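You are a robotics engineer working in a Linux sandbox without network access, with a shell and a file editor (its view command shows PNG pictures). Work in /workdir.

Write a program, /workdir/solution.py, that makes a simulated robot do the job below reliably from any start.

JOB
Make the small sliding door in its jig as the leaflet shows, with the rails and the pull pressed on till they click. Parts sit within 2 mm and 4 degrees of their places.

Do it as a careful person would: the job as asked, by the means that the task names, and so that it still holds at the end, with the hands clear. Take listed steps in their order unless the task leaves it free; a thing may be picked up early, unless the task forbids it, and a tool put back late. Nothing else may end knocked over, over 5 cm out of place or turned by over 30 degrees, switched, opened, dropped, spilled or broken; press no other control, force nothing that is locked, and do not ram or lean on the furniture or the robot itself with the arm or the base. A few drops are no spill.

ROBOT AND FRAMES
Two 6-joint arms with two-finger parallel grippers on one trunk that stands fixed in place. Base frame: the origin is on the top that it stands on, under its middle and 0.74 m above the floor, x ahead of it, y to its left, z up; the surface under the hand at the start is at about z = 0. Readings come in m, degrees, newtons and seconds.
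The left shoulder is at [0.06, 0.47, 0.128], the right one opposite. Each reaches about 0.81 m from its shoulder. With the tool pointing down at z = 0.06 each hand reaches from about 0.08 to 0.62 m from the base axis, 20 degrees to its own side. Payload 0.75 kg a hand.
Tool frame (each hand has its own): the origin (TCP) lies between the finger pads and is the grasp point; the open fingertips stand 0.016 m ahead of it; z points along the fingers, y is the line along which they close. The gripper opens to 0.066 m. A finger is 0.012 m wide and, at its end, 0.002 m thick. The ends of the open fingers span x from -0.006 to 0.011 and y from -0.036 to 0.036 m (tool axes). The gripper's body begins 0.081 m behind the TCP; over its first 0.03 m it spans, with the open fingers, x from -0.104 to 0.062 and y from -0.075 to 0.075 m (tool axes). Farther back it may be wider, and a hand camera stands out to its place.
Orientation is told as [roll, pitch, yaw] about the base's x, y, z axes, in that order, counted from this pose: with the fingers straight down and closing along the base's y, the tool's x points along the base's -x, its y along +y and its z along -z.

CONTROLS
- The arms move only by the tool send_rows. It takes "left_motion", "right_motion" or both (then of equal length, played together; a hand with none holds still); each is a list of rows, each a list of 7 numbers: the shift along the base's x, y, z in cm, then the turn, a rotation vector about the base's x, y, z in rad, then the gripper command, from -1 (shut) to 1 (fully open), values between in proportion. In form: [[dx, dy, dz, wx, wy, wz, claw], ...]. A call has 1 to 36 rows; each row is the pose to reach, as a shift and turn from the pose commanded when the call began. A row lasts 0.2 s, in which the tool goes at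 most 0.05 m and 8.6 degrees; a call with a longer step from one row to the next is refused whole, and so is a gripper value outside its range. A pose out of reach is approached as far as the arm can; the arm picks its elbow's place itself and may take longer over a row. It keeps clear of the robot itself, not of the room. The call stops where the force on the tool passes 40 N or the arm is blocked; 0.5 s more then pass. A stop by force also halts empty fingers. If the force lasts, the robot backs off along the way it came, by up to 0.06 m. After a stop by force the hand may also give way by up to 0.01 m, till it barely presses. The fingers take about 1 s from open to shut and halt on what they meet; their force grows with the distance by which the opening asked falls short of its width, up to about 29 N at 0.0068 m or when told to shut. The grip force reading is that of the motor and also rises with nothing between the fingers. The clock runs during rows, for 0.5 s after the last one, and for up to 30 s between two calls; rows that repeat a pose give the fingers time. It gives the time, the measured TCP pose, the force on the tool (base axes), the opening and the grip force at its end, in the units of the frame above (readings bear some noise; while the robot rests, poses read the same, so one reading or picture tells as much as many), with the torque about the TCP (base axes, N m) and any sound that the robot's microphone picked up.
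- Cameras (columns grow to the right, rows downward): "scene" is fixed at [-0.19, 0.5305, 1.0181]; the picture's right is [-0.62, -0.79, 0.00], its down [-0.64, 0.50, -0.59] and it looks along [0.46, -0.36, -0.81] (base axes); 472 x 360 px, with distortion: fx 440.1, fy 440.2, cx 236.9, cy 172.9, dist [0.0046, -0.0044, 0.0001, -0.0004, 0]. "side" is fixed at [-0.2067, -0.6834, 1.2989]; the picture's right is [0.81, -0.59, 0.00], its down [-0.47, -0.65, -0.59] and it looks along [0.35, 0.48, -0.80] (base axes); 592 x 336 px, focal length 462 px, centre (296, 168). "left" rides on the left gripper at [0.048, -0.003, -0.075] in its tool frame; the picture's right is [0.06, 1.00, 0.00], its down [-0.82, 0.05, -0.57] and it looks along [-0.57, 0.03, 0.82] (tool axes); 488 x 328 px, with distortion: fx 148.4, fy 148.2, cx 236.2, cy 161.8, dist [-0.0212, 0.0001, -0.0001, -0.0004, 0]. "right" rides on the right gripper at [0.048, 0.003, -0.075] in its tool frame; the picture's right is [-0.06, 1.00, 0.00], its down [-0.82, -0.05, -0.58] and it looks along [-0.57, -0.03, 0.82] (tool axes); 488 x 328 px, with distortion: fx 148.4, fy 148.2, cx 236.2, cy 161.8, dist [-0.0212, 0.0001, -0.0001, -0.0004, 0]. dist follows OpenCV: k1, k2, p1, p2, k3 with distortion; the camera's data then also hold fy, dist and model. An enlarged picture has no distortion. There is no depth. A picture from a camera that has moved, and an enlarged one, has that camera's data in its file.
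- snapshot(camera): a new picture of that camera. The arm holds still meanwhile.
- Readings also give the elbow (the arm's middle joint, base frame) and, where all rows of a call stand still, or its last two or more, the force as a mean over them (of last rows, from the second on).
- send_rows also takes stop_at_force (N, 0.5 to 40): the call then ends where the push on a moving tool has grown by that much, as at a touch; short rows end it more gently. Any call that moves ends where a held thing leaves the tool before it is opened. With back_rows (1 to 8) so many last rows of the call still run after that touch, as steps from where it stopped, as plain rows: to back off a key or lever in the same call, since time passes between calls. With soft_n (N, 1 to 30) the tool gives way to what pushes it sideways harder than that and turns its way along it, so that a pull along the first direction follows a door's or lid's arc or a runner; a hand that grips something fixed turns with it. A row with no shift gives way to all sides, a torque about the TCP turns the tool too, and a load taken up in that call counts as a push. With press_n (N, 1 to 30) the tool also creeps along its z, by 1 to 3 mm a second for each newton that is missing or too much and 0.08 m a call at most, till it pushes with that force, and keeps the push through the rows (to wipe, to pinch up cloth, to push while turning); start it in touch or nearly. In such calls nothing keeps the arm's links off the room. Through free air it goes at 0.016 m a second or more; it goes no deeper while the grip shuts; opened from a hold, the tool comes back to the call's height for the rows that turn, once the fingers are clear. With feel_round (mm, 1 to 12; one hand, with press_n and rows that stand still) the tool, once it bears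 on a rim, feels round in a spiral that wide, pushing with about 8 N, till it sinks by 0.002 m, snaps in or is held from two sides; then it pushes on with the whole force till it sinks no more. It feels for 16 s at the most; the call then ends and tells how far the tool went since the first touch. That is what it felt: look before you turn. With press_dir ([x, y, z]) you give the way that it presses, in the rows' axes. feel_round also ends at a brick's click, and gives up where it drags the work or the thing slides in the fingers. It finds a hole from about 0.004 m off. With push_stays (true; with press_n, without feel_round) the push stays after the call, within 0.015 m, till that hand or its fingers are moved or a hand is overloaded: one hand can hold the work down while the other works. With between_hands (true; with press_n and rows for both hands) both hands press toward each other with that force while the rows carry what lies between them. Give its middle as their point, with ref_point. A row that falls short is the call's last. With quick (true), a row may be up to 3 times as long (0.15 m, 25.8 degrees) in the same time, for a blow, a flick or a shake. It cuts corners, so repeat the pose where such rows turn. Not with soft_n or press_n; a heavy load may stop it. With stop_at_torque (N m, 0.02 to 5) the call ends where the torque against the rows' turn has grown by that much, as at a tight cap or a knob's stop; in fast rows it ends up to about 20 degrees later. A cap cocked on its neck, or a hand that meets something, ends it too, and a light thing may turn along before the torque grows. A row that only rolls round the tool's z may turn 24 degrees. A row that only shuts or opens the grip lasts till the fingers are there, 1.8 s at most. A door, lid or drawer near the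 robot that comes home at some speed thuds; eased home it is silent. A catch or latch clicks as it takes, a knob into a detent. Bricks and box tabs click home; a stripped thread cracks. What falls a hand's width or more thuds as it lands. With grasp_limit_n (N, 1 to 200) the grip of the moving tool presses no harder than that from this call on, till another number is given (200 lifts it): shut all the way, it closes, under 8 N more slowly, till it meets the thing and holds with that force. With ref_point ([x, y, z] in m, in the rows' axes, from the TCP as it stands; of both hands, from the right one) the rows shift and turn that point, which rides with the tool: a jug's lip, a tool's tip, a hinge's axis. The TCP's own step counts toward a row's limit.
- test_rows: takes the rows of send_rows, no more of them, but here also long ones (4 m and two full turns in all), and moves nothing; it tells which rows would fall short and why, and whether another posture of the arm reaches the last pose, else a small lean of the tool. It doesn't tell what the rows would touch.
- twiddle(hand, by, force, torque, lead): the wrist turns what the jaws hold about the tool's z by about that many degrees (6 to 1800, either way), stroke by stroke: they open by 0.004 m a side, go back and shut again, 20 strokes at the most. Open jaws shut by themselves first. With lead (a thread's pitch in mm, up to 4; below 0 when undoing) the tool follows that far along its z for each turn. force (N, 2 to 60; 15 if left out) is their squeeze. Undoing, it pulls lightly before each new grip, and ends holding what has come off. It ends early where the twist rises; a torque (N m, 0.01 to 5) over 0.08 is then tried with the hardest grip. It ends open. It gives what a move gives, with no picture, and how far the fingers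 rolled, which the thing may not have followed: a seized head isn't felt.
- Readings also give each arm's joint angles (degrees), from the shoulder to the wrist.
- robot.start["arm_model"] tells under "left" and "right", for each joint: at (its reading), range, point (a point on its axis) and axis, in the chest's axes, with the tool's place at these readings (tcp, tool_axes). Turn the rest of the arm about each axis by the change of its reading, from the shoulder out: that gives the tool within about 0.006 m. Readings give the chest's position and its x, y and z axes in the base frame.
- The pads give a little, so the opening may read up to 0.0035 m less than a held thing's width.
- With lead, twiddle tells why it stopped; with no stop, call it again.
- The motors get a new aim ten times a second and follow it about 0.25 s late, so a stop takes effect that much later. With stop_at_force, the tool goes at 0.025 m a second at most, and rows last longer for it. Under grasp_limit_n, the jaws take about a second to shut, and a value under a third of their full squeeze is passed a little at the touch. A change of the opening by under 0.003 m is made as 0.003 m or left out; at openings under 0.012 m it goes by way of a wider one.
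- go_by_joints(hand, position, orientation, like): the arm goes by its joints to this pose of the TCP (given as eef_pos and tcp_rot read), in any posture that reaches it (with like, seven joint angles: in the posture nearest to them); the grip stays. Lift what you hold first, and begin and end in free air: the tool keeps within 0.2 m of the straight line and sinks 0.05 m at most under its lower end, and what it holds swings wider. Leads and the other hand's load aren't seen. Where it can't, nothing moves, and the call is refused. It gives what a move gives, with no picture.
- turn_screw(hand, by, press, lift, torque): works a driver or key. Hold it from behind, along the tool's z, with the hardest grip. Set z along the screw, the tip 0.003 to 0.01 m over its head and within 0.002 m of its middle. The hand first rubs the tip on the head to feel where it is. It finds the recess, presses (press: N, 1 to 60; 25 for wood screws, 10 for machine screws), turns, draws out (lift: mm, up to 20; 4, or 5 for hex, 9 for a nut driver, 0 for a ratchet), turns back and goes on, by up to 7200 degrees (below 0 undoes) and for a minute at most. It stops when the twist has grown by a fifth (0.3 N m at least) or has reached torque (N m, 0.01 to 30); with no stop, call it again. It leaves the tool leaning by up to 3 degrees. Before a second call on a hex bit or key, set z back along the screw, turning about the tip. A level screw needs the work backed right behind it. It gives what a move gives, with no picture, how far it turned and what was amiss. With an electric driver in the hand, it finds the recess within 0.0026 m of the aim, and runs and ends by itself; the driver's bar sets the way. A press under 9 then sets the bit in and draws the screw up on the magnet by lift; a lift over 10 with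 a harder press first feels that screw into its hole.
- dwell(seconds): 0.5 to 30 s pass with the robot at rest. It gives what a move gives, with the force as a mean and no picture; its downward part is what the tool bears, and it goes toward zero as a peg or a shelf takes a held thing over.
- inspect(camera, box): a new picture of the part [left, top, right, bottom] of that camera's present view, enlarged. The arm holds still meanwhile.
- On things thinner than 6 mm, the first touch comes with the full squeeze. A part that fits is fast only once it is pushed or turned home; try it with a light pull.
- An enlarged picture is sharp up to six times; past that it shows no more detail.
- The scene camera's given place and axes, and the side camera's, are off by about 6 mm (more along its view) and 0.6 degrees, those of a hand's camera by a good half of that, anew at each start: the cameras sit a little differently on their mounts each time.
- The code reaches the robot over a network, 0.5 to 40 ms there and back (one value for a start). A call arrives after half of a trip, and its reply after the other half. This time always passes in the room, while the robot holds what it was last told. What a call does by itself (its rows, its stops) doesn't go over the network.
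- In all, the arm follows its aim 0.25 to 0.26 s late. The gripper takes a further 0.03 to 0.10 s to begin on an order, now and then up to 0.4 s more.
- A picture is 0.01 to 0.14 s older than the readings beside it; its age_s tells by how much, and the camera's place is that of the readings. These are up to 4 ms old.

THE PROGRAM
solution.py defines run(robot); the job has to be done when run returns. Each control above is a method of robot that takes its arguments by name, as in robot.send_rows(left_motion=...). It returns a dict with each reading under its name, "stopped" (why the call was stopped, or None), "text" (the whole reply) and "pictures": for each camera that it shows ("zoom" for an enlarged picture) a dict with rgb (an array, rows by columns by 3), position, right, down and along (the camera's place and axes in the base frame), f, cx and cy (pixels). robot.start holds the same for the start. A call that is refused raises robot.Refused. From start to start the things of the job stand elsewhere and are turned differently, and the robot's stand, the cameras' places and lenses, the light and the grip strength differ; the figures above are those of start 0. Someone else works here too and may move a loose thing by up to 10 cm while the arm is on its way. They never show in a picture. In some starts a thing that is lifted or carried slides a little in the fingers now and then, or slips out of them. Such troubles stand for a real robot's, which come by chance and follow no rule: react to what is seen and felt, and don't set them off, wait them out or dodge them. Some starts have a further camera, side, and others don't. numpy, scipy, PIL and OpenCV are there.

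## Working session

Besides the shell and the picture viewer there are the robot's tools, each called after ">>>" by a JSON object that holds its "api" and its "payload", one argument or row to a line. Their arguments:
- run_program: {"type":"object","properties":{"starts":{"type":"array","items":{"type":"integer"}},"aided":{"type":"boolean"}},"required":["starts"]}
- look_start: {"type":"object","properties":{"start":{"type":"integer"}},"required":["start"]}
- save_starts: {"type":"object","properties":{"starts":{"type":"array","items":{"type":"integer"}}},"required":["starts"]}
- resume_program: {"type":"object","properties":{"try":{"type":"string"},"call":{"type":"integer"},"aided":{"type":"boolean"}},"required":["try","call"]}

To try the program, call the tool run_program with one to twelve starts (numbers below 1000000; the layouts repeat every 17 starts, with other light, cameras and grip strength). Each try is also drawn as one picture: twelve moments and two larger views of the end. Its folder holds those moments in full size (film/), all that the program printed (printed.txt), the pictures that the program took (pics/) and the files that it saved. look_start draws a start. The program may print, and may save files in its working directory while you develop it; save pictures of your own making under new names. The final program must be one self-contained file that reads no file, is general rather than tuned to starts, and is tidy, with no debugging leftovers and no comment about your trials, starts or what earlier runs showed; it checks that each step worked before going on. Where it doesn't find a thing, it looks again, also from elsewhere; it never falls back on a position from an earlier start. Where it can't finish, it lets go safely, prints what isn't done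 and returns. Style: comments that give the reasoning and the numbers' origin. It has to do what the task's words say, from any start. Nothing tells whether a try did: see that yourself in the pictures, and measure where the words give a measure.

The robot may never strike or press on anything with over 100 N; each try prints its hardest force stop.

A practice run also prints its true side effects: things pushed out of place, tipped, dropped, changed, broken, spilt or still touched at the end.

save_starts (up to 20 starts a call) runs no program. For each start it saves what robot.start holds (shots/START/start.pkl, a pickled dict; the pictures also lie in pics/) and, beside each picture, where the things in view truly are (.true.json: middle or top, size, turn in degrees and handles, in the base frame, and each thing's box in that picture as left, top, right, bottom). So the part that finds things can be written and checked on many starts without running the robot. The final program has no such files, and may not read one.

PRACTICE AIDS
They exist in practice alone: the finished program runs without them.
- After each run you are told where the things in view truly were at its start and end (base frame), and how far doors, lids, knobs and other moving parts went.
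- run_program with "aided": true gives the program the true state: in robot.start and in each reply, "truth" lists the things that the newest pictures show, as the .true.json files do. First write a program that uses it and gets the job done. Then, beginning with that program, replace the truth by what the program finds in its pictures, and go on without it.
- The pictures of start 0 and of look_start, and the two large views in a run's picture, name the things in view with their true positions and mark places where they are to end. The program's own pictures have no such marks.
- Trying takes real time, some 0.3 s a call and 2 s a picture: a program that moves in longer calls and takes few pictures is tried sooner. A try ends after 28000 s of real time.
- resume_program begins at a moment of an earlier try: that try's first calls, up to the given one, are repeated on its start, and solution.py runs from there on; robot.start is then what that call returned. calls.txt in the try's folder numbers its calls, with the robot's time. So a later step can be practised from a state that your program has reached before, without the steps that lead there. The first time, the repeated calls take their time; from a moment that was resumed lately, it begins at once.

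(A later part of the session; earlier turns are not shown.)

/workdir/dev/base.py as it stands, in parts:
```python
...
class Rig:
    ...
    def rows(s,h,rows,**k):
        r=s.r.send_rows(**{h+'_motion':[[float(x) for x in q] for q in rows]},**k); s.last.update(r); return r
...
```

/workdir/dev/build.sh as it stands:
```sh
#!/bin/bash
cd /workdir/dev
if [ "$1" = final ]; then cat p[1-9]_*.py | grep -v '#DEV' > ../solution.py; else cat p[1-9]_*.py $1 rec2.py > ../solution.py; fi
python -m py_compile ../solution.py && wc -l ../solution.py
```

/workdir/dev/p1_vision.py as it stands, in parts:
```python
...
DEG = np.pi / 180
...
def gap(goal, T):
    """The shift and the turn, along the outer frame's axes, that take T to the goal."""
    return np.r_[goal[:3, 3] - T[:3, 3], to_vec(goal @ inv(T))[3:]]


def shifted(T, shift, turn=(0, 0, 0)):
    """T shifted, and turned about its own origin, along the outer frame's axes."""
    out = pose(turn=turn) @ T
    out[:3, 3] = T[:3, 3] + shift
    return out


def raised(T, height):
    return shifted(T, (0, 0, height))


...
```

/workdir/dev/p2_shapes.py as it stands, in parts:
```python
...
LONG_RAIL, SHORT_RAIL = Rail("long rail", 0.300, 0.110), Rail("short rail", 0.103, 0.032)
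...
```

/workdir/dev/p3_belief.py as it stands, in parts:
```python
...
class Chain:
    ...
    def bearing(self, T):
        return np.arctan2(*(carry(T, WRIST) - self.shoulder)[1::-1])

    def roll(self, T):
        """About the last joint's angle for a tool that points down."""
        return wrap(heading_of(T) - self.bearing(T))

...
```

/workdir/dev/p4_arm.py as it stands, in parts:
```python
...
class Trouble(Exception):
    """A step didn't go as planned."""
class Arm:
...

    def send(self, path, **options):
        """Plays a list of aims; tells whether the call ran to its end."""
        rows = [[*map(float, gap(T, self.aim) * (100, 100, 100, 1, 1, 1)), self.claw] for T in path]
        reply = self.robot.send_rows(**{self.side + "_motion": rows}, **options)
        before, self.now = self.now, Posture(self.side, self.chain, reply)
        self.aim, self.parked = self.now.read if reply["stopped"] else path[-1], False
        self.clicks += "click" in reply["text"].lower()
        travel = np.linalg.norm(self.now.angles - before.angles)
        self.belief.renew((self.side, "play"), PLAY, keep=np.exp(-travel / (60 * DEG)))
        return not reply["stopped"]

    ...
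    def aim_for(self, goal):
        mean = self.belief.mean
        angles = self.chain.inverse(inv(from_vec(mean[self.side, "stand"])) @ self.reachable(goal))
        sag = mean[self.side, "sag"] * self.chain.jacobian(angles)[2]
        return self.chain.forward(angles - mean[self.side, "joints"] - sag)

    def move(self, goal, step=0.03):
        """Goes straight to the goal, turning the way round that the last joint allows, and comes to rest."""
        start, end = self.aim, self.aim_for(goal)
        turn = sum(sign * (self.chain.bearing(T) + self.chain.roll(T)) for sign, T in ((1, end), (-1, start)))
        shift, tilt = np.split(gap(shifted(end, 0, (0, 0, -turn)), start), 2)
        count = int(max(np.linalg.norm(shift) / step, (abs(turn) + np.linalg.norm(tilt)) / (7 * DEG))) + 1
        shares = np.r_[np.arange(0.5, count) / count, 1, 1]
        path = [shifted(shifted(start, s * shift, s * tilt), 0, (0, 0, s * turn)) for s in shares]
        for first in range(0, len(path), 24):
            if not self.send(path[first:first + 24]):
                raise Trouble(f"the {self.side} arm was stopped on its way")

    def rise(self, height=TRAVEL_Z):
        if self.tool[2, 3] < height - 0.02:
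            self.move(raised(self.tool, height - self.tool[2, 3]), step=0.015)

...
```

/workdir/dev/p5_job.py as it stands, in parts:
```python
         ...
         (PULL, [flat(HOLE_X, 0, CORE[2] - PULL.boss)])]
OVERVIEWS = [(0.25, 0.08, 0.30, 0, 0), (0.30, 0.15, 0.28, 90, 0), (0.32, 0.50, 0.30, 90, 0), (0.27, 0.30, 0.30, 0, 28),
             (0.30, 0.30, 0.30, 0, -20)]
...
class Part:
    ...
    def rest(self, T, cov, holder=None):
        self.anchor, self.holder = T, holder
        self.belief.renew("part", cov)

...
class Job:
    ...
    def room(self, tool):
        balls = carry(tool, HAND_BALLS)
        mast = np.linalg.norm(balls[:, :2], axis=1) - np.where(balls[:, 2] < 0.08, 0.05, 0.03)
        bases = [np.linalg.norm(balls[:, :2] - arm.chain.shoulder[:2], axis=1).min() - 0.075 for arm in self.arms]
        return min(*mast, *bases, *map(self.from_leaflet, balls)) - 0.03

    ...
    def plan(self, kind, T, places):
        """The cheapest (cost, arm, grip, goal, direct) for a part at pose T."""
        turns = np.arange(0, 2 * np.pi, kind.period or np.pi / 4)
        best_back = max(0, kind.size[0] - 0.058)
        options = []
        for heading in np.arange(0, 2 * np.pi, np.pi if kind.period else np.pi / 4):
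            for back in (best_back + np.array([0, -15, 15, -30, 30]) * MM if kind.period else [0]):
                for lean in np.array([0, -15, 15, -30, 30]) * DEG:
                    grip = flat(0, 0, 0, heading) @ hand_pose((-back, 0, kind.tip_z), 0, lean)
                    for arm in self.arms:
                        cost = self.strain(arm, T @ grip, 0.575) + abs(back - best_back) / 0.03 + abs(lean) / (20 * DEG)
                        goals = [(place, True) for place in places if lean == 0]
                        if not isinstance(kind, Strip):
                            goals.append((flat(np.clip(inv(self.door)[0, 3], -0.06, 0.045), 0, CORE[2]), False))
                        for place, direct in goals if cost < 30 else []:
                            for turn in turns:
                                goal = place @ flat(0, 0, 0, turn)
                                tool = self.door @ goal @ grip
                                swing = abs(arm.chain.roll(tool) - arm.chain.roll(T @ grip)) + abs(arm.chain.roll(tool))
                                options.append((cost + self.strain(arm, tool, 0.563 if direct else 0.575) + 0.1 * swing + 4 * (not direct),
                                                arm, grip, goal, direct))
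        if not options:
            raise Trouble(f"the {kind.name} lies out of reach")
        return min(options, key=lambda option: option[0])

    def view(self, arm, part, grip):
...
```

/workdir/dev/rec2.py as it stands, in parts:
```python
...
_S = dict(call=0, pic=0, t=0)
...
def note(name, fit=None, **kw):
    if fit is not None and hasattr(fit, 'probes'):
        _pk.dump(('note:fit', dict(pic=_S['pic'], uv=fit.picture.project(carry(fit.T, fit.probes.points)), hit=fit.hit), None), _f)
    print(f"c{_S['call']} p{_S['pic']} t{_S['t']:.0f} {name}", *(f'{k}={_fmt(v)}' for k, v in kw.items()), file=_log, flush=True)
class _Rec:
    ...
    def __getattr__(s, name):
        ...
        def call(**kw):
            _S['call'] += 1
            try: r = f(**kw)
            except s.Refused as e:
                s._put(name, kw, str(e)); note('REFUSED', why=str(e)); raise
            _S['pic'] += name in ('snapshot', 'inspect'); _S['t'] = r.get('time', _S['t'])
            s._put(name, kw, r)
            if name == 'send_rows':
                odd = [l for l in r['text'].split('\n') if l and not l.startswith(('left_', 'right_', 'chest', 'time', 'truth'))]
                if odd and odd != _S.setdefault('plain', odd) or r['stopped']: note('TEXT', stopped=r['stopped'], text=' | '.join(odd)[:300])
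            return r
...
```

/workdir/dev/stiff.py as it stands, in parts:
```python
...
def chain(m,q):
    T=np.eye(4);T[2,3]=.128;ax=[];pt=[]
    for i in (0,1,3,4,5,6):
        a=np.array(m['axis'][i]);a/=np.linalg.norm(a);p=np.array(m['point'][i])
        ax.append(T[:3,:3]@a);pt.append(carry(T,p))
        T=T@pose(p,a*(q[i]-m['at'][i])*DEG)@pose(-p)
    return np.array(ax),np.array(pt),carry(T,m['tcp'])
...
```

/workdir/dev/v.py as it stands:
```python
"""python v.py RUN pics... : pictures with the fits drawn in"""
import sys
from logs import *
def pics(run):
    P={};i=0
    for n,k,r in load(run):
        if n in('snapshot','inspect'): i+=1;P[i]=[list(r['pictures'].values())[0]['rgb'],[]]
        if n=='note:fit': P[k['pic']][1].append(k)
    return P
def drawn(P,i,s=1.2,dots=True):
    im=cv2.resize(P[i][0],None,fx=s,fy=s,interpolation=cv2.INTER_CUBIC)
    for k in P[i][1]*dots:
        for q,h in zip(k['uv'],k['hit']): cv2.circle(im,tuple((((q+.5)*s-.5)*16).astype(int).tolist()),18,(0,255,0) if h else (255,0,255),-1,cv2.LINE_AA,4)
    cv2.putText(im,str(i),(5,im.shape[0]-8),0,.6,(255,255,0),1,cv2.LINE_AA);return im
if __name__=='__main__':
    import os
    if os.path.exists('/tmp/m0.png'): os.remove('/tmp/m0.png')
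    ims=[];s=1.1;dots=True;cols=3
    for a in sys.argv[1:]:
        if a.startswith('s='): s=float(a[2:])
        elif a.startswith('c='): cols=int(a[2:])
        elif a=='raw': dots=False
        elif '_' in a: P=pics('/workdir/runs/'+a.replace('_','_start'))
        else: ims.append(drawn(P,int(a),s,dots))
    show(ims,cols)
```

View /tmp/m0.png

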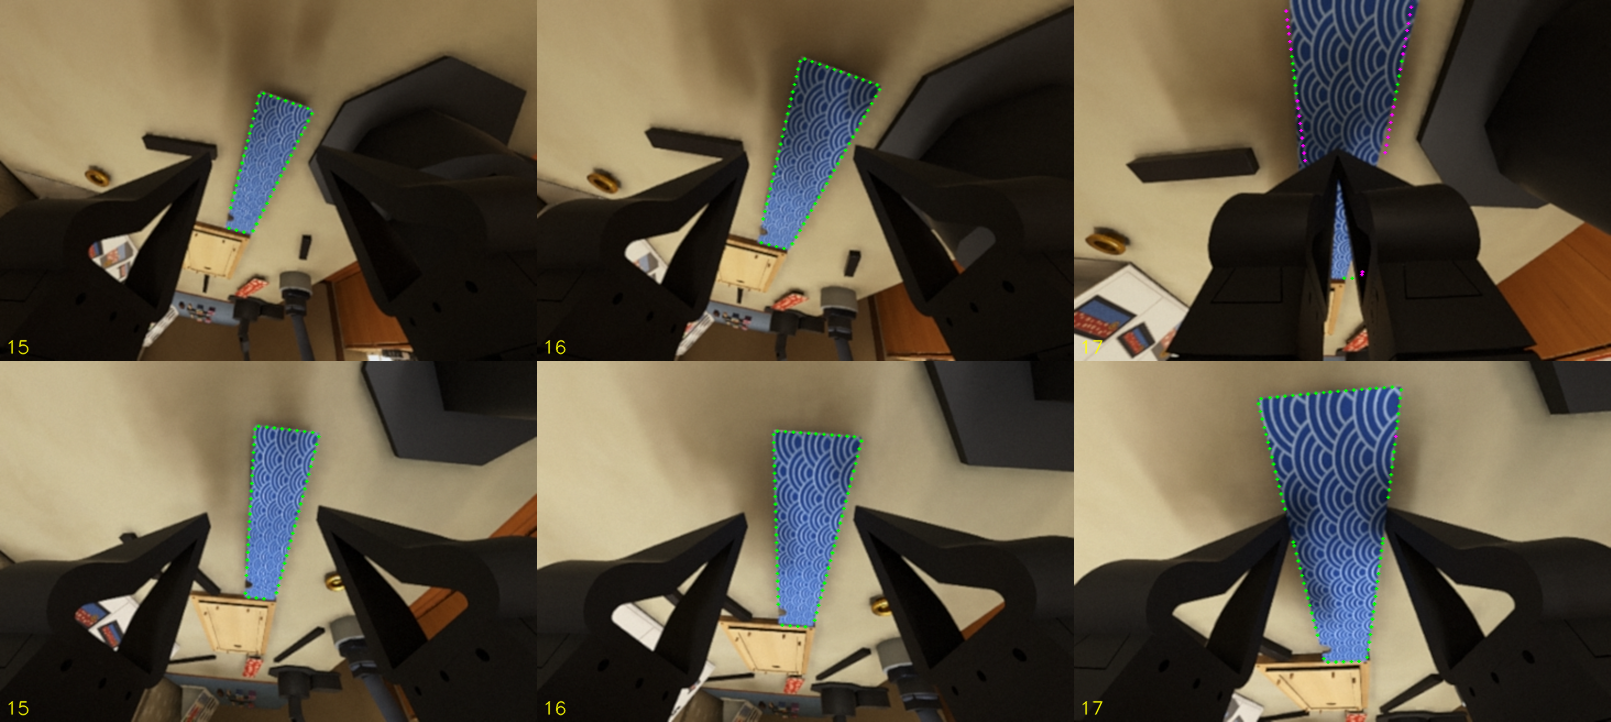

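```bash
cd /workdir; for s in 7 11; do grep -v 'None text=[a-z]* joints allow[^|]*$' runs/009_start$s/log.txt | sed 's/found=.*//' | cut -c1-230 | head -$((s==7?52:30)) | tail -$((s==7?52:12)); done
```

```text
c6 p3 t10 fit what=door_at good=True share=0.9703 hits=98 d=[-2.0 4.1 -0.6 -0.4 -0.3 0.0] 
c8 p4 t14 fit what=door_at good=True share=0.9434 hits=50 d=[-1.3 0.8 -1.2 0.5 0.1 -0.0] 
c9 p4 t18 TEXT stopped=None text=right hand out of reach, approached as far as the arm can: row 17 (row 17: joint 5 at its end (1 is at the shoulder); short by 0.013 m and 6.0 degrees) | right joints allow a turn about the tool's 
c11 p6 t18 fit what=door_at good=True share=0.931 hits=54 d=[-0.8 -0.1 0.4 0.0 0.1 0.1] 
c13 p7 t20 fit what=door_at good=True share=0.9726 hits=71 d=[0.2 -1.6 1.8 -0.0 0.0 -0.2] 
c17 p9 t26 fit what=door_at good=True share=0.8496 hits=113 d=[-1.3 -10.1 -1.2 -0.2 -0.2 0.5] 
c19 p10 t30 fit what=door_at good=True share=0.958 hits=114 d=[-2.8 0.3 -1.5 -0.4 -0.2 -0.1] 
c21 p11 t34 fit what=door_at good=True share=0.9403 hits=63 d=[-2.0 -0.3 -0.5 -0.5 0.2 0.1] 
c24 p13 t38 fit what=door_at good=True share=0.8 hits=68 d=[0.5 -0.1 -1.3 0.0 -0.2 -0.2] 
c26 p14 t41 fit what=door_at good=True share=0.93 hits=93 d=[-0.5 -1.6 2.0 -0.3 0.0 -0.0] 
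c26 p14 t41 seen kind=blue strip at=[225.0 -252.0 16.0 0.0 0.0 90.0]
c26 p14 t41 seen kind=red strip at=[240.0 408.0 16.0 0.0 0.0 84.0]
c26 p14 t41 seen kind=long rail at=[495.0 411.0 0.0 0.0 0.0 33.0]/[111.0 162.0 0.0 0.0 0.0 78.0]/[588.0 -18.0 0.0 0.0 0.0 87.0]
c26 p14 t41 seen kind=short rail at=[429.0 -189.0 0.0 0.0 0.0 100.6]/[339.0 -147.0 0.0 0.0 0.0 116.5]/[519.0 111.0 0.0 0.0 0.0 84.7]
c26 p14 t41 seen kind=pull at=[102.0 -171.0 0.0 0.0 0.0 83.1]
c26 p14 t41 plan kind=blue strip cost=0.08524 arm=right grip=[-73.8 0.0 13.0 0.0 0.0 0.0] goal=[0.0 28.2 14.0 0.0 0.0 0.0] direct=True
c29 p15 t47 fit what=where good=True share=1 hits=54 d=[2.0 1.9 0.2 0.0 0.4 -2.3] 
c31 p16 t49 fit what=where good=True share=1 hits=63 d=[0.1 -0.3 1.4 -0.4 -0.5 -0.0] 
c32 p16 t51 steer miss=[-5.6 19.1 -25.6 -3.2 2.8 -7.2] F=[0.0 0.3 2.4] lag=[5.1 -19.6 2.1 3.5 -2.5 7.3]
c33 p16 t51 steer miss=[-1.0 16.4 -20.8 -2.3 1.5 -6.3] F=[-0.7 -1.1 -0.1] lag=[3.6 -19.9 0.4 3.6 -2.2 7.3]
c34 p16 t52 steer miss=[2.4 14.2 -16.4 -1.4 0.6 -5.4] F=[-2.8 -1.3 -0.3] lag=[1.1 -20.6 -0.9 3.7 -2.0 7.5]
c35 p16 t53 steer miss=[0.7 12.3 -13.0 -0.5 0.2 -4.2] F=[-2.3 -2.2 0.1] lag=[1.2 -21.6 -1.2 3.4 -1.9 7.3]
c36 p16 t54 steer miss=[1.0 9.3 -10.2 -0.1 0.1 -3.3] F=[-1.6 -2.5 0.3] lag=[0.5 -21.5 -1.0 3.2 -1.9 7.4]
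c37 p16 t54 steer miss=[0.7 6.3 -7.5 -0.2 0.1 -2.1] F=[-2.1 -2.2 0.7] lag=[0.0 -21.3 -0.7 3.3 -2.1 7.2]
c38 p16 t55 steer miss=[-1.0 3.4 -4.1 0.1 -0.0 -1.2] F=[-0.2 -1.3 0.1] lag=[1.3 -21.4 -1.1 3.0 -2.1 7.4]
c39 p16 t56 steer miss=[-1.1 0.2 -3.2 -0.2 0.3 -0.5] F=[-1.6 -1.4 1.6] lag=[2.1 -20.5 -0.0 3.2 -2.5 7.5]
c40 p16 t57 steer miss=[-0.8 -0.4 -2.1 -0.1 0.0 -0.4] F=[-1.7 -1.1 1.5] lag=[2.4 -20.1 0.5 3.3 -2.4 7.7]
c41 p16 t57 steer miss=[-0.9 -0.4 -1.9 -0.1 0.0 -0.0] F=[-0.6 -1.4 0.8] lag=[3.1 -19.7 1.3 3.3 -2.4 7.5]
c42 p16 t58 steer miss=[-1.4 -0.9 -1.0 -0.3 0.2 -0.0] F=[-0.2 -0.2 2.2] lag=[4.2 -18.9 1.4 3.6 -2.6 7.5]
c43 p16 t59 steer miss=[-0.9 -1.0 -0.3 -0.2 0.1 0.1] F=[1.0 -0.3 2.0] lag=[4.7 -18.2 1.2 3.6 -2.6 7.4]
c43 p16 t59 steer miss=[-0.9 -1.1 -16.3 -0.2 0.1 0.1] F=[1.0 -0.3 2.0] lag=[4.7 -18.2 1.2 3.6 -2.6 7.4]
c44 p16 t60 steer miss=[0.0 -0.5 -14.8 -0.1 0.0 0.1] F=[-0.1 -0.5 2.4] lag=[4.4 -17.9 2.7 3.6 -2.6 7.4]
c45 p16 t60 steer miss=[-0.1 -0.3 -11.6 -0.1 0.1 0.0] F=[-0.8 0.6 2.4] lag=[4.4 -17.7 2.5 3.7 -2.6 7.4]
c46 p16 t61 steer miss=[0.6 0.3 -8.0 -0.2 0.1 0.1] F=[0.7 0.2 2.1] lag=[3.8 -18.0 1.9 3.8 -2.6 7.4]
c47 p16 t62 steer miss=[-0.1 -0.3 -4.6 -0.2 0.1 0.1] F=[0.3 0.1 1.8] lag=[4.0 -17.6 1.5 3.9 -2.6 7.4]
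c48 p16 t63 steer miss=[0.1 0.6 -2.1 0.0 0.1 0.0] F=[0.5 0.5 1.4] lag=[3.9 -18.2 1.3 3.8 -2.7 7.4]
c49 p16 t64 steer miss=[-0.2 1.4 -1.3 0.4 0.1 0.2] F=[-0.1 -0.9 1.4] lag=[4.2 -19.4 1.5 3.4 -2.7 7.2]
c50 p16 t64 steer miss=[0.5 1.8 0.1 0.7 -0.2 0.2] F=[-0.5 -0.5 2.1] lag=[3.6 -20.8 0.8 3.0 -2.4 7.1]
c51 p16 t65 steer miss=[0.7 0.6 0.1 0.3 -0.3 -0.1] F=[-0.5 -0.9 0.2] lag=[3.1 -20.8 0.7 3.2 -2.3 7.2]
c52 p16 t66 gripped w=0.055 miss=[0.7 -0.8 0.5 -0.3 -0.3 -0.1]
c53 p17 t66 fit what=where good=True share=0.9882 hits=84 d=[0.4 -0.2 -0.9 -0.2 0.1 -0.2] 
c53 p17 t66 held d=[1.2 -0.2 -0.4 -0.1 -0.1 -0.2]
c54 p17 t68 TEXT stopped=stopped in row 7 (right hand): the held thing left the tool; the commanded pose is now the measured one text=right joints allow a turn about the tool's z of: [230.0, -110.0] | stopped in row 7 (right hand)
c55 p17 t72 end cpu=3.126
c32 p16 t49 steer miss=[-7.5 47.5 -33.0 -7.0 7.0 -19.2] F=[-0.8 0.1 2.4] lag=[8.0 -46.7 9.9 7.5 -7.2 19.1]
c33 p16 t50 steer miss=[-4.8 44.8 -30.8 -6.3 6.2 -18.1] F=[-0.4 0.8 2.0] lag=[8.3 -47.0 10.6 7.9 -7.3 19.0]
c34 p16 t51 steer miss=[-1.8 42.1 -27.4 -5.3 5.0 -17.0] F=[-0.3 -0.4 1.6] lag=[8.2 -47.4 10.2 7.9 -7.0 18.9]
c35 p16 t51 steer miss=[-0.2 38.7 -24.5 -4.6 4.2 -16.0] F=[0.9 -0.2 1.0] lag=[7.8 -47.1 10.2 8.3 -7.0 18.9]
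c36 p16 t52 steer miss=[1.1 35.7 -20.4 -3.6 2.9 -14.9] F=[-0.2 -0.8 0.6] lag=[6.6 -47.2 9.0 8.3 -6.6 18.8]
c37 p16 t53 steer miss=[2.4 33.0 -15.8 -2.8 1.5 -13.8] F=[-1.6 -0.2 0.9] lag=[4.5 -47.6 7.4 8.6 -6.1 18.6]
c38 p16 t54 steer miss=[1.1 30.1 -12.8 -1.7 0.5 -13.0] F=[-2.4 -0.5 0.1] lag=[4.1 -47.8 7.3 8.6 -5.6 18.8]
c39 p16 t55 steer miss=[0.1 25.8 -10.1 -1.1 0.5 -11.7] F=[-2.3 -0.6 1.4] lag=[4.3 -46.6 7.6 8.5 -5.8 18.6]
c40 p16 t55 steer miss=[-0.2 23.6 -7.4 -0.7 0.1 -10.9] F=[-2.3 -0.7 1.2] lag=[4.5 -47.5 7.8 8.4 -5.6 18.8]
c41 p16 t56 steer miss=[-1.3 21.0 -5.1 -0.7 0.1 -9.8] F=[-1.4 -0.7 0.4] lag=[5.7 -47.9 8.5 8.6 -5.8 18.7]
c42 p16 t57 steer miss=[-1.7 16.8 -2.9 -0.3 0.0 -8.9] F=[-0.2 -0.7 0.5] lag=[7.0 -46.8 8.7 8.4 -5.8 18.8]
c43 p16 t58 steer miss=[-1.9 13.9 -2.0 -0.1 0.4 -7.6] F=[0.2 0.0 1.6] lag=[8.4 -47.0 9.3 8.1 -6.3 18.6]
```

```bash
cd /workdir/dev; python - <<'EOF'
s=open('p4_arm.py').read()
s=s.replace('''        rows = [[*map(float, gap(T, self.aim) * (100, 100, 100, 1, 1, 1)), self.claw] for T in path]
        reply = self.robot.send_rows(**{self.side + "_motion": rows}, **options)
''','''        reply = self.robot.send_rows(**self.rows(path), **options)
''')
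s=s.replace('''    def send(self, path''','''    def rows(self, path):
        return {self.side + "_motion": [[*map(float, gap(T, self.aim) * (100, 100, 100, 1, 1, 1)), self.claw] for T in path]}

    def send(self, path''')
s=s.replace('''        self.aim, self.parked = self.now.read if reply["stopped"] else path[-1], False
''','''        self.aim = self.now.read if reply["stopped"] or "out of reach" in reply["text"] else path[-1]
        self.parked = False
''')
i=s.index('    def move(self');j=s.index('    def rise(')
s=s[:i]+'''    def way(self, start, end, step, turn_step):
        """Aims along a straight line, turning the way round that the last joint allows."""
        turn = sum(sign * (self.chain.bearing(T) + self.chain.roll(T)) for sign, T in ((1, end), (-1, start)))
        shift, tilt = np.split(gap(shifted(end, 0, (0, 0, -turn)), start), 2)
        count = int(max(np.linalg.norm(shift) / step, (abs(turn) + np.linalg.norm(tilt)) / turn_step)) + 1
        shares = np.r_[np.arange(0.5, count) / count, 1]
        return [shifted(shifted(start, s * shift, s * tilt), 0, (0, 0, s * turn)) for s in shares]

    def allows(self, goal):
        """Whether the robot would let the tool come down to this goal."""
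        end = self.aim_for(goal)
        path = self.way(self.aim, self.aim_for(raised(goal, 0.06)), 1.0, 60 * DEG) + [end]
        reply = self.robot.test_rows(**self.rows(path))
        note('test', n=len(path), reply=str(reply)[:400])  #DEV
        return f"row {len(path)}:" not in reply["text"]

    def move(self, goal, step=0.03):
        """Goes straight to a goal in free air and comes to rest."""
        path = self.way(self.aim, self.aim_for(goal), step, 7 * DEG)
        for first in range(0, len(path), 24):
            piece = path[first:first + 24]
            if not self.send(piece + piece[-1:]):
                raise Trouble(f"the {self.side} arm was stopped on its way")
        # The aim is only reckoned, so it is drawn toward the reading; that keeps errors from adding up.
        self.aim = shifted(self.aim, *np.split(0.25 * gap(self.now.read, self.aim), 2))

'''+s[j:]
open('p4_arm.py','w').write(s)
s=open('p5_job.py').read()
s=s.replace("(0.27, 0.30, 0.30, 0, 28)","(0.24, 0.30, 0.27, 0, 18)")
s=s.replace("best_back = max(0, kind.size[0] - 0.058)","best_back = 0.05 if kind is LONG_RAIL else 0")
s=s.replace('''        if not options:
            raise Trouble(f"the {kind.name} lies out of reach")
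        return min(options, key=lambda option: option[0])
''','''        for option in sorted(options, key=lambda option: option[0])[:40]:
            if option[1].allows(T @ option[2]):
                return option
        raise Trouble(f"the {kind.name} lies out of reach")
''')
s=s.replace(".min() - 0.075 for arm",".min() - 0.085 for arm")
open('p5_job.py','w').write(s)
s=open('rec2.py').read()
s=s.replace("'time', 'truth'))]","'time', 'truth')) and 'joints allow' not in l]").replace("if odd and odd != _S.setdefault('plain', odd) or r['stopped']","if odd or r['stopped']").replace("stopped=r['stopped'], text","text")
open('rec2.py','w').write(s)
EOF
bash build.sh; cat > /workdir/L <<'EOF'
#!/bin/bash
# L run [pattern-to-drop]
grep -Ev "${2:- steer | fit .*good=True| seen | test }" /workdir/runs/${1/_/_start}/log.txt | cut -c1-${W:-190}
EOF
chmod +x /workdir/L
```

```text
1113 ../solution.py
```

>>> {"api": "run_program", "payload": {
  "starts": [11,7],
  "aided": true
}}

```text
start 11: the program ran to its end; ended at 76 s after 58 calls; force stops 0; side effects: none; picture: runs/010_start11/film.png
truly, at the start (base frame, m): red blossom strip middle [0.109, 0.189, 0.018], turned -96.0 degrees; blue wave strip middle [0.222, -0.366, 0.018], turned -91.0 degrees; long black rail middle [0.282, 0.307, 0.006], turned -91.0 degrees; short black rail middle [0.34, -0.395, 0.006], turned -81.0 degrees; long black rail middle [0.414, 0.223, 0.006], turned -98.0 degrees; short black rail middle [0.062, -0.203, 0.006], turned -161.0 degrees; brass pull middle [0.502, -0.273, 0.007], turned 37.0 degrees; sliding door core middle [0.281, -0.03, 0.015], turned -90.0 degrees; door leaflet middle [0.62, 0.001, 0.133], turned -90.0 degrees; strip rest middle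 [0.222, -0.366, 0.008], turned -89.0 degrees
truly, at the end (base frame, m): red blossom strip middle [0.109, 0.189, 0.018], turned -96.0 degrees; blue wave strip middle [0.249, -0.074, 0.023], turned -90.0 degrees; long black rail middle [0.282, 0.307, 0.006], turned -91.0 degrees; short black rail middle [0.34, -0.395, 0.006], turned -81.0 degrees; long black rail middle [0.414, 0.223, 0.006], turned -98.0 degrees; short black rail middle [0.062, -0.203, 0.006], turned -161.0 degrees; brass pull middle [0.502, -0.273, 0.007], turned 37.0 degrees; strip rest middle [0.222, -0.366, 0.008], turned -89.0 degrees
the right arm was stopped on its way

start 7: the program ran to its end; ended at 145 s after 145 calls; force stops 0; side effects: fs upper is still touched; picture: runs/010_start7/film.png
truly, at the start (base frame, m): red blossom strip middle [0.235, 0.401, 0.018], turned -95.0 degrees; blue wave strip middle [0.222, -0.251, 0.018], turned -92.0 degrees; long black rail middle [0.107, 0.168, 0.006], turned 74.0 degrees; short black rail middle [0.339, -0.147, 0.006], turned -151.0 degrees; long black rail middle [0.499, 0.413, 0.006], turned -146.0 degrees; short black rail middle [0.429, -0.189, 0.006], turned 9.0 degrees; brass pull middle [0.096, -0.171, 0.007], turned 68.0 degrees
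truly, at the end (base frame, m): red blossom strip middle [0.301, 0.469, 0.253], turned -1.0 degrees; blue wave strip middle [0.253, 0.071, 0.016], turned -90.0 degrees; long black rail middle [0.107, 0.168, 0.006], turned 74.0 degrees; short black rail middle [0.339, -0.147, 0.006], turned -151.0 degrees; long black rail middle [0.499, 0.413, 0.006], turned -146.0 degrees; short black rail middle [0.429, -0.189, 0.006], turned 9.0 degrees; brass pull middle [0.096, -0.171, 0.007], turned 68.0 degrees; strip rest middle [0.235, 0.401, 0.008], turned -97.0 degrees; strip rest middle [0.222, -0.251, 0.008], turned -91.0 degrees
the red strip isn't in the fingers as it should be
```

```bash
cd /workdir; W=300 ./L 010_11 ' steer | seen | fit what=door'; W=150 ./L 010_7 ' steer | seen | test ' | tail -n +10;  cd dev; python v.py 010_7 18 19 20 25 26 28 31 32 33
```

```text
c27 p14 t40 test n=4 reply={'stopped': None, 'text': 'every row is in reach', 'every row is in reach': '', 'truth': [{'name': 'red blossom strip', 'centre': [0.109, 0.189, 0.018], 'size': [0.269, 0.056, 0.004], 'yaw': -96.0, 'tilt': 0, 'foot_top_z': [0.016, 0.02]}, {'name': 'blue wave strip', 'centr
c28 p14 t40 test n=4 reply={'stopped': None, 'text': 'every row is in reach', 'every row is in reach': '', 'truth': [{'name': 'red blossom strip', 'centre': [0.109, 0.189, 0.018], 'size': [0.269, 0.056, 0.004], 'yaw': -96.0, 'tilt': 0, 'foot_top_z': [0.016, 0.02]}, {'name': 'blue wave strip', 'centr
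c28 p14 t40 plan kind=blue strip cost=0.1014 arm=right grip=[2.7 0.0 13.0 0.0 0.0 0.0] goal=[0.0 28.2 14.0 0.0 0.0 0.0] direct=True
c31 p15 t46 fit what=where good=True share=1 hits=58 d=[5.4 -1.4 -0.3 -0.0 0.3 -1.0] found={end:12/12 side:46/46}
c33 p16 t49 fit what=where good=True share=1 hits=63 d=[-1.3 -0.3 0.0 -0.1 -0.0 -0.1] found={end:5/5 side:58/58}
c53 p16 t66 gripped w=0.0552 miss=[0.6 -0.7 0.3 -0.2 -0.0 -0.0]
c54 p17 t66 fit what=where good=True share=0.9853 hits=67 d=[-1.8 -0.0 0.1 -0.2 -0.2 0.1] found={end:6/6 side:61/62}
c54 p17 t66 held d=[-0.7 -0.0 0.3 -0.2 -0.1 0.1]
c56 p18 t68 fit what=where good=True share=0.9853 hits=67 d=[-0.3 -0.0 0.2 -0.2 -0.2 0.1] found={end:7/7 side:60/61}
c56 p18 t68 held d=[-0.9 -0.1 0.5 -0.4 -0.4 0.1]
c57 p18 t72 TEXT text=stopped in row 13 (right hand): the held thing left the tool; the commanded pose is now the measured one
c58 p18 t76 end cpu=3.404
c28 p14 t40 plan kind=blue strip cost=0.7616 arm=right grip=[-12.3 0.0 13.0 0.0 0.0 0.0] goal=[0.0 28.2 14.0 0.0 0.0 0.0] direct=True
c31 p15 t47 fit what=where good=True share=1 hits=58 d=[2.3 1.5 0.7 0.0 0.4 -2.3] found={end:12/12 side:46/46}
c33 p16 t50 fit what=where good=True share=1 hits=67 d=[-0.7 -0.1 0.5 -0.0 -0.1 -0.1] found={end:5/5 side:62/62}
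c53 p16 t66 gripped w=0.055 miss=[0.7 -0.5 0.4 0.0 -0.0 -0.2]
c54 p17 t66 fit what=where good=True share=0.9855 hits=68 d=[-0.2 -0.2 0.0 1.9 -0.2 -0.2] found={end:5/6 side:63/63}
c54 p17 t66 held d=[0.6 -0.2 0.4 1.6 -0.3 -0.2]
c56 p18 t68 fit what=where good=True share=1 hits=69 d=[-1.4 0.1 0.4 -1.3 -0.3 -0.1] found={end:6/6 side:63/63}
c56 p18 t68 held d=[-0.4 -0.1 0.7 0.6 -0.5 -0.3]
c59 p19 t72 fit what=where good=True share=1 hits=69 d=[-0.8 0.0 -0.0 -0.8 -0.0 -0.0] found={end:6/6 side:63/63}
c59 p19 t72 fit what=door_at good=True share=0.9655 hits=84 d=[1.0 0.0 1.5 0.2 -0.3 -0.0] found={core:27/29 jig:57/58}
c60 p20 t72 fit what=where good=True share=1 hits=79 d=[-0.0 0.0 -0.1 0.0 -0.0 0.0] found={side:79/79}
c60 p20 t72 fit what=door_at good=True share=1 hits=72 d=[-0.5 -0.1 0.3 0.1 -0.0 -0.1] found={core:20/20 jig:52/52}
c67 p21 t78 fit what=where good=True share=1 hits=69 d=[-0.3 0.1 0.0 -0.5 -0.0 0.0] found={end:6/6 side:63/63}
c67 p21 t78 fit what=door_at good=True share=0.8321 hits=109 d=[0.8 0.5 -0.2 -0.2 0.3 0.2] found={core:50/65 hole:2/2 jig:57/64}
c68 p22 t78 fit what=where good=True share=1 hits=78 d=[0.0 -0.0 -0.0 0.0 -0.0 0.0] found={side:78/78}
c68 p22 t78 fit what=door_at good=True share=0.9878 hits=81 d=[0.2 0.1 -0.1 -0.1 0.0 -0.0] found={core:41/42 jig:40/40}
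c107 p23 t107 fit what=where good=True share=0.9714 hits=68 d=[-0.2 0.1 0.1 -0.3 -0.7 0.0] found={end:6/6 side:62/64}
c107 p23 t107 fit what=door_at good=True share=0.8992 hits=116 d=[0.6 0.4 -0.1 -0.1 -0.1 -0.0] found={core:57/66 hole:3/3 jig:56/60}
c108 p24 t107 fit what=where good=True share=1 hits=79 d=[0.2 -0.0 -0.0 -0.0 0.0 0.0] found={side:79/79}
c108 p24 t107 fit what=door_at good=True share=0.52 hits=39 d=[0.0 -0.0 -0.0 -0.0 -0.0 -0.0] found={core:39/39 jig:0/36}
c108 p24 t107 hover d=[-0.4 -0.7 7.2 -0.2 -0.7 0.0]
c109 p25 t107 fit what=where good=True share=0.9857 hits=69 d=[-0.2 0.0 0.0 -0.2 -0.0 -0.0] found={end:6/6 side:63/64}
c109 p25 t107 fit what=door_at good=True share=0.5814 hits=75 d=[0.4 -0.1 0.0 -0.0 0.0 -0.0] found={core:41/66 hole:3/3 jig:31/60}
c110 p26 t107 fit what=where good=True share=1 hits=79 d=[0.2 -0.0 -0.0 -0.0 0.0 0.0] found={side:79/79}
c110 p26 t107 fit what=door_at good=True share=0.52 hits=39 d=[0.0 0.0 -0.0 -0.0 -0.0 -0.0] found={core:39/39 jig:0/36}
c110 p26 t107 down d=[-0.8 -0.6 7.3 -0.3 -0.7 0.0] clicks=0
c115 p27 t114 fit what=door_at good=True share=0.9268 hits=152 d=[0.4 0.5 -0.3 -0.3 0.0 0.0] found={core:74/86 hole:2/2 jig:76/76}
c115 p27 t114 fit what=where good=True share=1 hits=63 d=[0.4 -1.0 -0.4 0.0 0.1 -0.1] found={end:13/13 side:50/50}
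c116 p28 t114 fit what=door_at good=True share=0.7835 hits=152 d=[-0.1 -0.0 -0.2 -0.2 -0.1 0.0] found={core:85/127 jig:67/67}
c116 p28 t114 fit what=where good=True share=1 hits=89 d=[-0.1 0.0 -0.1 0.0 -0.1 0.0] found={end:17/17 side:72/72}
c116 p28 t114 lies kind=blue strip d=[0.6 -1.2 0.7 0.2 0.1 -0.1]
c118 p28 t114 plan kind=red strip cost=0.1357 arm=left grip=[-2.7 0.0 13.0 0.0 0.0 180.0] goal=[0.0 -28.2 14.0 0.0 0.0 0.0] direct=True
c121 p29 t122 fit what=where good=True share=0.8545 hits=47 d=[-6.4 3.8 3.2 0.0 -0.8 0.7] found={end:10/12 side:37/43}
c123 p30 t125 fit what=where good=True share=0.8125 hits=52 d=[0.9 0.0 0.5 0.1 -0.1 -0.1] found={end:4/5 side:48/59}
c141 p30 t139 gripped w=0.055 miss=[-0.0 0.1 -0.3 -0.1 0.0 -0.1]
c142 p31 t139 fit what=where good=True share=0.7313 hits=49 d=[1.4 0.1 0.3 -0.3 0.4 -0.1] found={end:2/6 side:47/61}
c142 p31 t139 held d=[0.9 0.1 -0.1 -0.2 0.4 -0.1]
c144 p32 t142 fit what=where good=False share=0.4627 hits=31 d=[-0.1 -0.1 0.7 1.8 -0.0 -0.0] found={end:4/6 side:27/61}
c144 p32 t142 fit what=where good=False share=0.4627 hits=31 d=[-0.0 -0.2 1.0 2.4 -0.1 0.0] found={end:5/6 side:26/61}
c145 p32 t145 end cpu=5.43Traceback (most recent call last):
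  File "/workdir/dev/v.py", line 24, in <module>
    else: ims.append(drawn(P,int(a),s,dots))
                     ~~~~~^^^^^^^^^^^^^^^^^
  File "/workdir/dev/v.py", line 11, in drawn
    im=cv2.resize(P[i][0],None,fx=s,fy=s,interpolation=cv2.INTER_CUBIC)
                  ~^^^
KeyError: 33
```

View /tmp/m0.png

```text
The path /tmp/m0.png does not exist. Please provide a valid path.
```

```bash
cd /workdir; grep ' steer ' runs/010_start7/log.txt | awk '{c=substr($1,2)+0} c>=62&&c<=107' | cut -d' ' -f1,5- | head -48; cd dev; python v.py 010_7 22 24 25 28 31 32
```

```text
c62 miss=[2.8 8.9 -4.8 0.3 0.3 -0.5] F=[-2.0 -9.4 -1.3] lag=[-1.1 -0.4 -2.9 -0.3 -0.2 0.5]
c63 miss=[2.4 6.5 -2.9 0.0 0.0 -0.2] F=[-3.8 -8.0 -0.4] lag=[-2.7 -1.0 -2.5 -0.1 -0.1 0.6]
c64 miss=[0.5 2.2 -1.3 0.2 -0.1 -0.1] F=[-4.2 -9.1 -0.7] lag=[-2.5 0.3 -2.6 -0.3 -0.0 0.5]
c65 miss=[0.2 1.4 -1.2 0.1 0.0 0.1] F=[-2.6 -6.0 0.0] lag=[-2.6 -0.4 -2.1 -0.3 -0.1 0.4]
c66 miss=[0.2 1.3 -0.3 0.2 0.0 0.1] F=[-3.4 -8.7 -0.6] lag=[-2.7 -1.3 -2.3 -0.5 -0.1 0.3]
c68 miss=[-0.4 2.2 -6.6 -0.0 0.1 0.2] F=[-3.4 -8.7 -0.6] lag=[-2.7 -1.3 -2.3 -0.5 -0.1 0.3]
c69 miss=[-1.0 1.1 -2.8 -0.0 0.1 0.2] F=[-3.1 -8.7 -1.2] lag=[-1.9 -1.7 -3.1 -0.5 -0.1 0.2]
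c70 miss=[-1.4 -0.3 -3.2 -0.2 0.2 0.2] F=[-1.3 -3.3 -0.5] lag=[-0.9 -1.1 -1.4 -0.2 -0.3 0.0]
c71 miss=[-1.4 -0.4 -1.9 -0.2 0.1 0.3] F=[-1.4 -4.0 0.0] lag=[0.1 -0.8 -1.1 -0.1 -0.2 -0.2]
c72 miss=[-1.6 -1.2 -1.7 -0.4 0.2 0.1] F=[-0.1 -0.4 1.2] lag=[1.2 0.2 -0.4 0.2 -0.3 -0.2]
c73 miss=[-0.8 0.4 2.0 -0.1 0.1 0.2] F=[0.7 4.2 1.5] lag=[1.5 -0.6 -3.3 0.0 -0.3 -0.3]
c74 miss=[-0.4 0.5 2.3 -0.0 0.1 0.1] F=[1.3 1.8 0.9] lag=[1.7 -0.9 -4.5 -0.0 -0.4 -0.3]
c75 miss=[-0.6 1.1 2.2 0.2 -0.0 0.1] F=[-1.9 -6.7 -0.7] lag=[2.2 -1.8 -5.5 -0.2 -0.3 -0.3]
c76 miss=[0.3 1.5 1.4 0.3 0.0 0.0] F=[-2.9 -8.2 -0.6] lag=[1.7 -2.9 -5.7 -0.4 -0.3 -0.4]
c77 miss=[1.5 -0.0 -0.4 0.1 -0.2 -0.3] F=[-2.6 -8.1 -0.4] lag=[0.4 -2.5 -4.7 -0.3 -0.1 -0.1]
c78 miss=[1.1 -1.0 -2.6 -0.1 -0.1 -0.4] F=[-3.4 -9.0 -1.2] lag=[-0.3 -1.5 -2.4 -0.1 -0.1 0.2]
c79 miss=[1.4 -1.0 -1.6 0.1 -0.2 -0.4] F=[-3.8 -7.4 -0.6] lag=[-1.2 -0.9 -2.0 -0.3 0.0 0.4]
c80 miss=[0.9 -2.0 -0.6 -0.3 -0.1 -0.2] F=[2.0 4.1 1.3] lag=[-1.7 0.8 -2.3 0.1 0.0 0.4]
c81 miss=[1.1 -1.5 1.4 -0.1 -0.1 -0.1] F=[2.2 6.5 4.7] lag=[-2.5 1.7 -4.0 0.0 0.1 0.5]
c82 miss=[1.0 -1.4 1.3 -0.1 -0.0 -0.0] F=[2.6 8.5 5.2] lag=[-3.3 2.6 -4.6 0.1 0.0 0.5]
c83 miss=[1.0 -1.4 1.3 -0.1 -0.0 0.2] F=[1.7 7.4 3.8] lag=[-4.0 3.6 -5.3 0.2 0.0 0.3]
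c84 miss=[1.0 0.4 1.4 0.1 -0.0 0.1] F=[3.3 10.7 3.9] lag=[-4.6 2.8 -5.9 0.0 0.0 0.2]
c85 miss=[-1.6 2.5 1.5 0.4 -0.1 0.1] F=[-0.4 0.4 -0.4] lag=[-2.7 0.5 -6.7 -0.3 0.1 0.1]
c86 miss=[-1.7 3.3 1.2 0.6 -0.2 0.1] F=[-3.4 -7.6 -2.1] lag=[-1.5 -2.0 -7.1 -0.7 0.2 0.1]
c87 miss=[-2.5 1.6 -1.8 0.2 0.0 0.2] F=[-2.8 -8.1 -0.6] lag=[0.4 -2.6 -4.7 -0.5 0.1 -0.1]
c88 miss=[-1.0 0.6 -2.2 0.1 -0.0 0.1] F=[-2.5 -6.4 0.1] lag=[0.6 -2.8 -3.4 -0.5 0.1 -0.2]
c89 miss=[0.6 0.3 -2.1 0.1 -0.0 -0.1] F=[-3.5 -7.4 -0.5] lag=[-0.2 -2.8 -2.3 -0.5 0.1 -0.0]
c90 miss=[0.2 -0.8 -1.7 -0.1 0.1 -0.1] F=[-2.4 -4.9 0.6] lag=[-0.2 -2.0 -1.8 -0.3 0.0 0.0]
c91 miss=[0.3 -1.2 -0.5 -0.2 0.1 -0.1] F=[0.7 3.0 1.2] lag=[-0.5 -1.1 -2.2 -0.2 0.0 0.1]
c92 miss=[0.2 -0.7 1.3 -0.1 0.1 -0.0] F=[1.7 3.7 0.6] lag=[-0.7 -0.7 -3.7 -0.2 -0.0 0.1]
c93 miss=[-0.9 0.7 3.2 0.1 0.1 -0.0] F=[1.8 5.0 1.2] lag=[0.4 -1.7 -6.3 -0.3 -0.1 0.1]
c94 miss=[-0.8 1.1 3.3 0.2 0.0 -0.0] F=[-1.9 -7.1 -0.1] lag=[0.9 -2.6 -7.9 -0.5 -0.0 0.2]
c95 miss=[-0.9 1.2 3.2 0.2 0.1 0.1] F=[0.1 -3.6 -1.6] lag=[1.5 -3.4 -9.4 -0.5 -0.1 0.1]
c96 miss=[0.9 0.0 -0.1 0.2 0.1 -0.1] F=[-1.2 -7.3 -1.4] lag=[0.4 -3.0 -7.7 -0.6 -0.2 0.2]
c97 miss=[0.9 -0.6 -1.9 0.1 0.1 -0.1] F=[-2.8 -8.4 -1.3] lag=[-0.2 -2.4 -5.8 -0.5 -0.2 0.2]
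c98 miss=[0.7 -1.3 -3.1 -0.0 0.2 -0.1] F=[-2.2 -6.8 -0.6] lag=[-0.6 -1.3 -3.7 -0.5 -0.3 0.2]
c99 miss=[1.8 -1.7 0.3 -0.3 -0.0 -0.0] F=[0.4 5.1 0.1] lag=[-2.2 -0.1 -5.7 -0.2 -0.2 0.3]
c100 miss=[1.9 0.1 1.0 -0.0 -0.3 -0.1] F=[-2.3 -6.1 -0.4] lag=[-3.4 -0.7 -6.5 -0.4 0.1 0.4]
c101 miss=[0.2 -0.0 -2.0 -0.0 -0.3 0.0] F=[-2.8 -8.8 -1.1] lag=[-3.0 -0.7 -4.0 -0.4 0.2 0.3]
c102 miss=[-1.3 -0.3 -2.9 -0.0 -0.0 0.0] F=[-2.3 -4.4 0.6] lag=[-1.7 -0.3 -2.1 -0.3 0.1 0.3]
c103 miss=[-2.1 -0.6 -0.6 -0.1 0.2 -0.1] F=[1.4 3.5 0.6] lag=[-0.1 0.2 -2.9 -0.2 -0.1 0.4]
c104 miss=[-1.7 0.4 1.9 -0.0 0.2 0.0] F=[1.6 5.0 1.7] lag=[0.9 -0.4 -5.1 -0.3 -0.2 0.3]
c105 miss=[-0.6 -0.1 1.9 0.1 0.2 0.0] F=[1.4 2.4 1.0] lag=[1.0 -0.2 -6.1 -0.3 -0.3 0.3]
c106 miss=[-0.3 -0.1 2.0 -0.0 0.1 0.0] F=[1.8 4.1 0.3] lag=[1.1 -0.2 -7.2 -0.3 -0.3 0.3]
```

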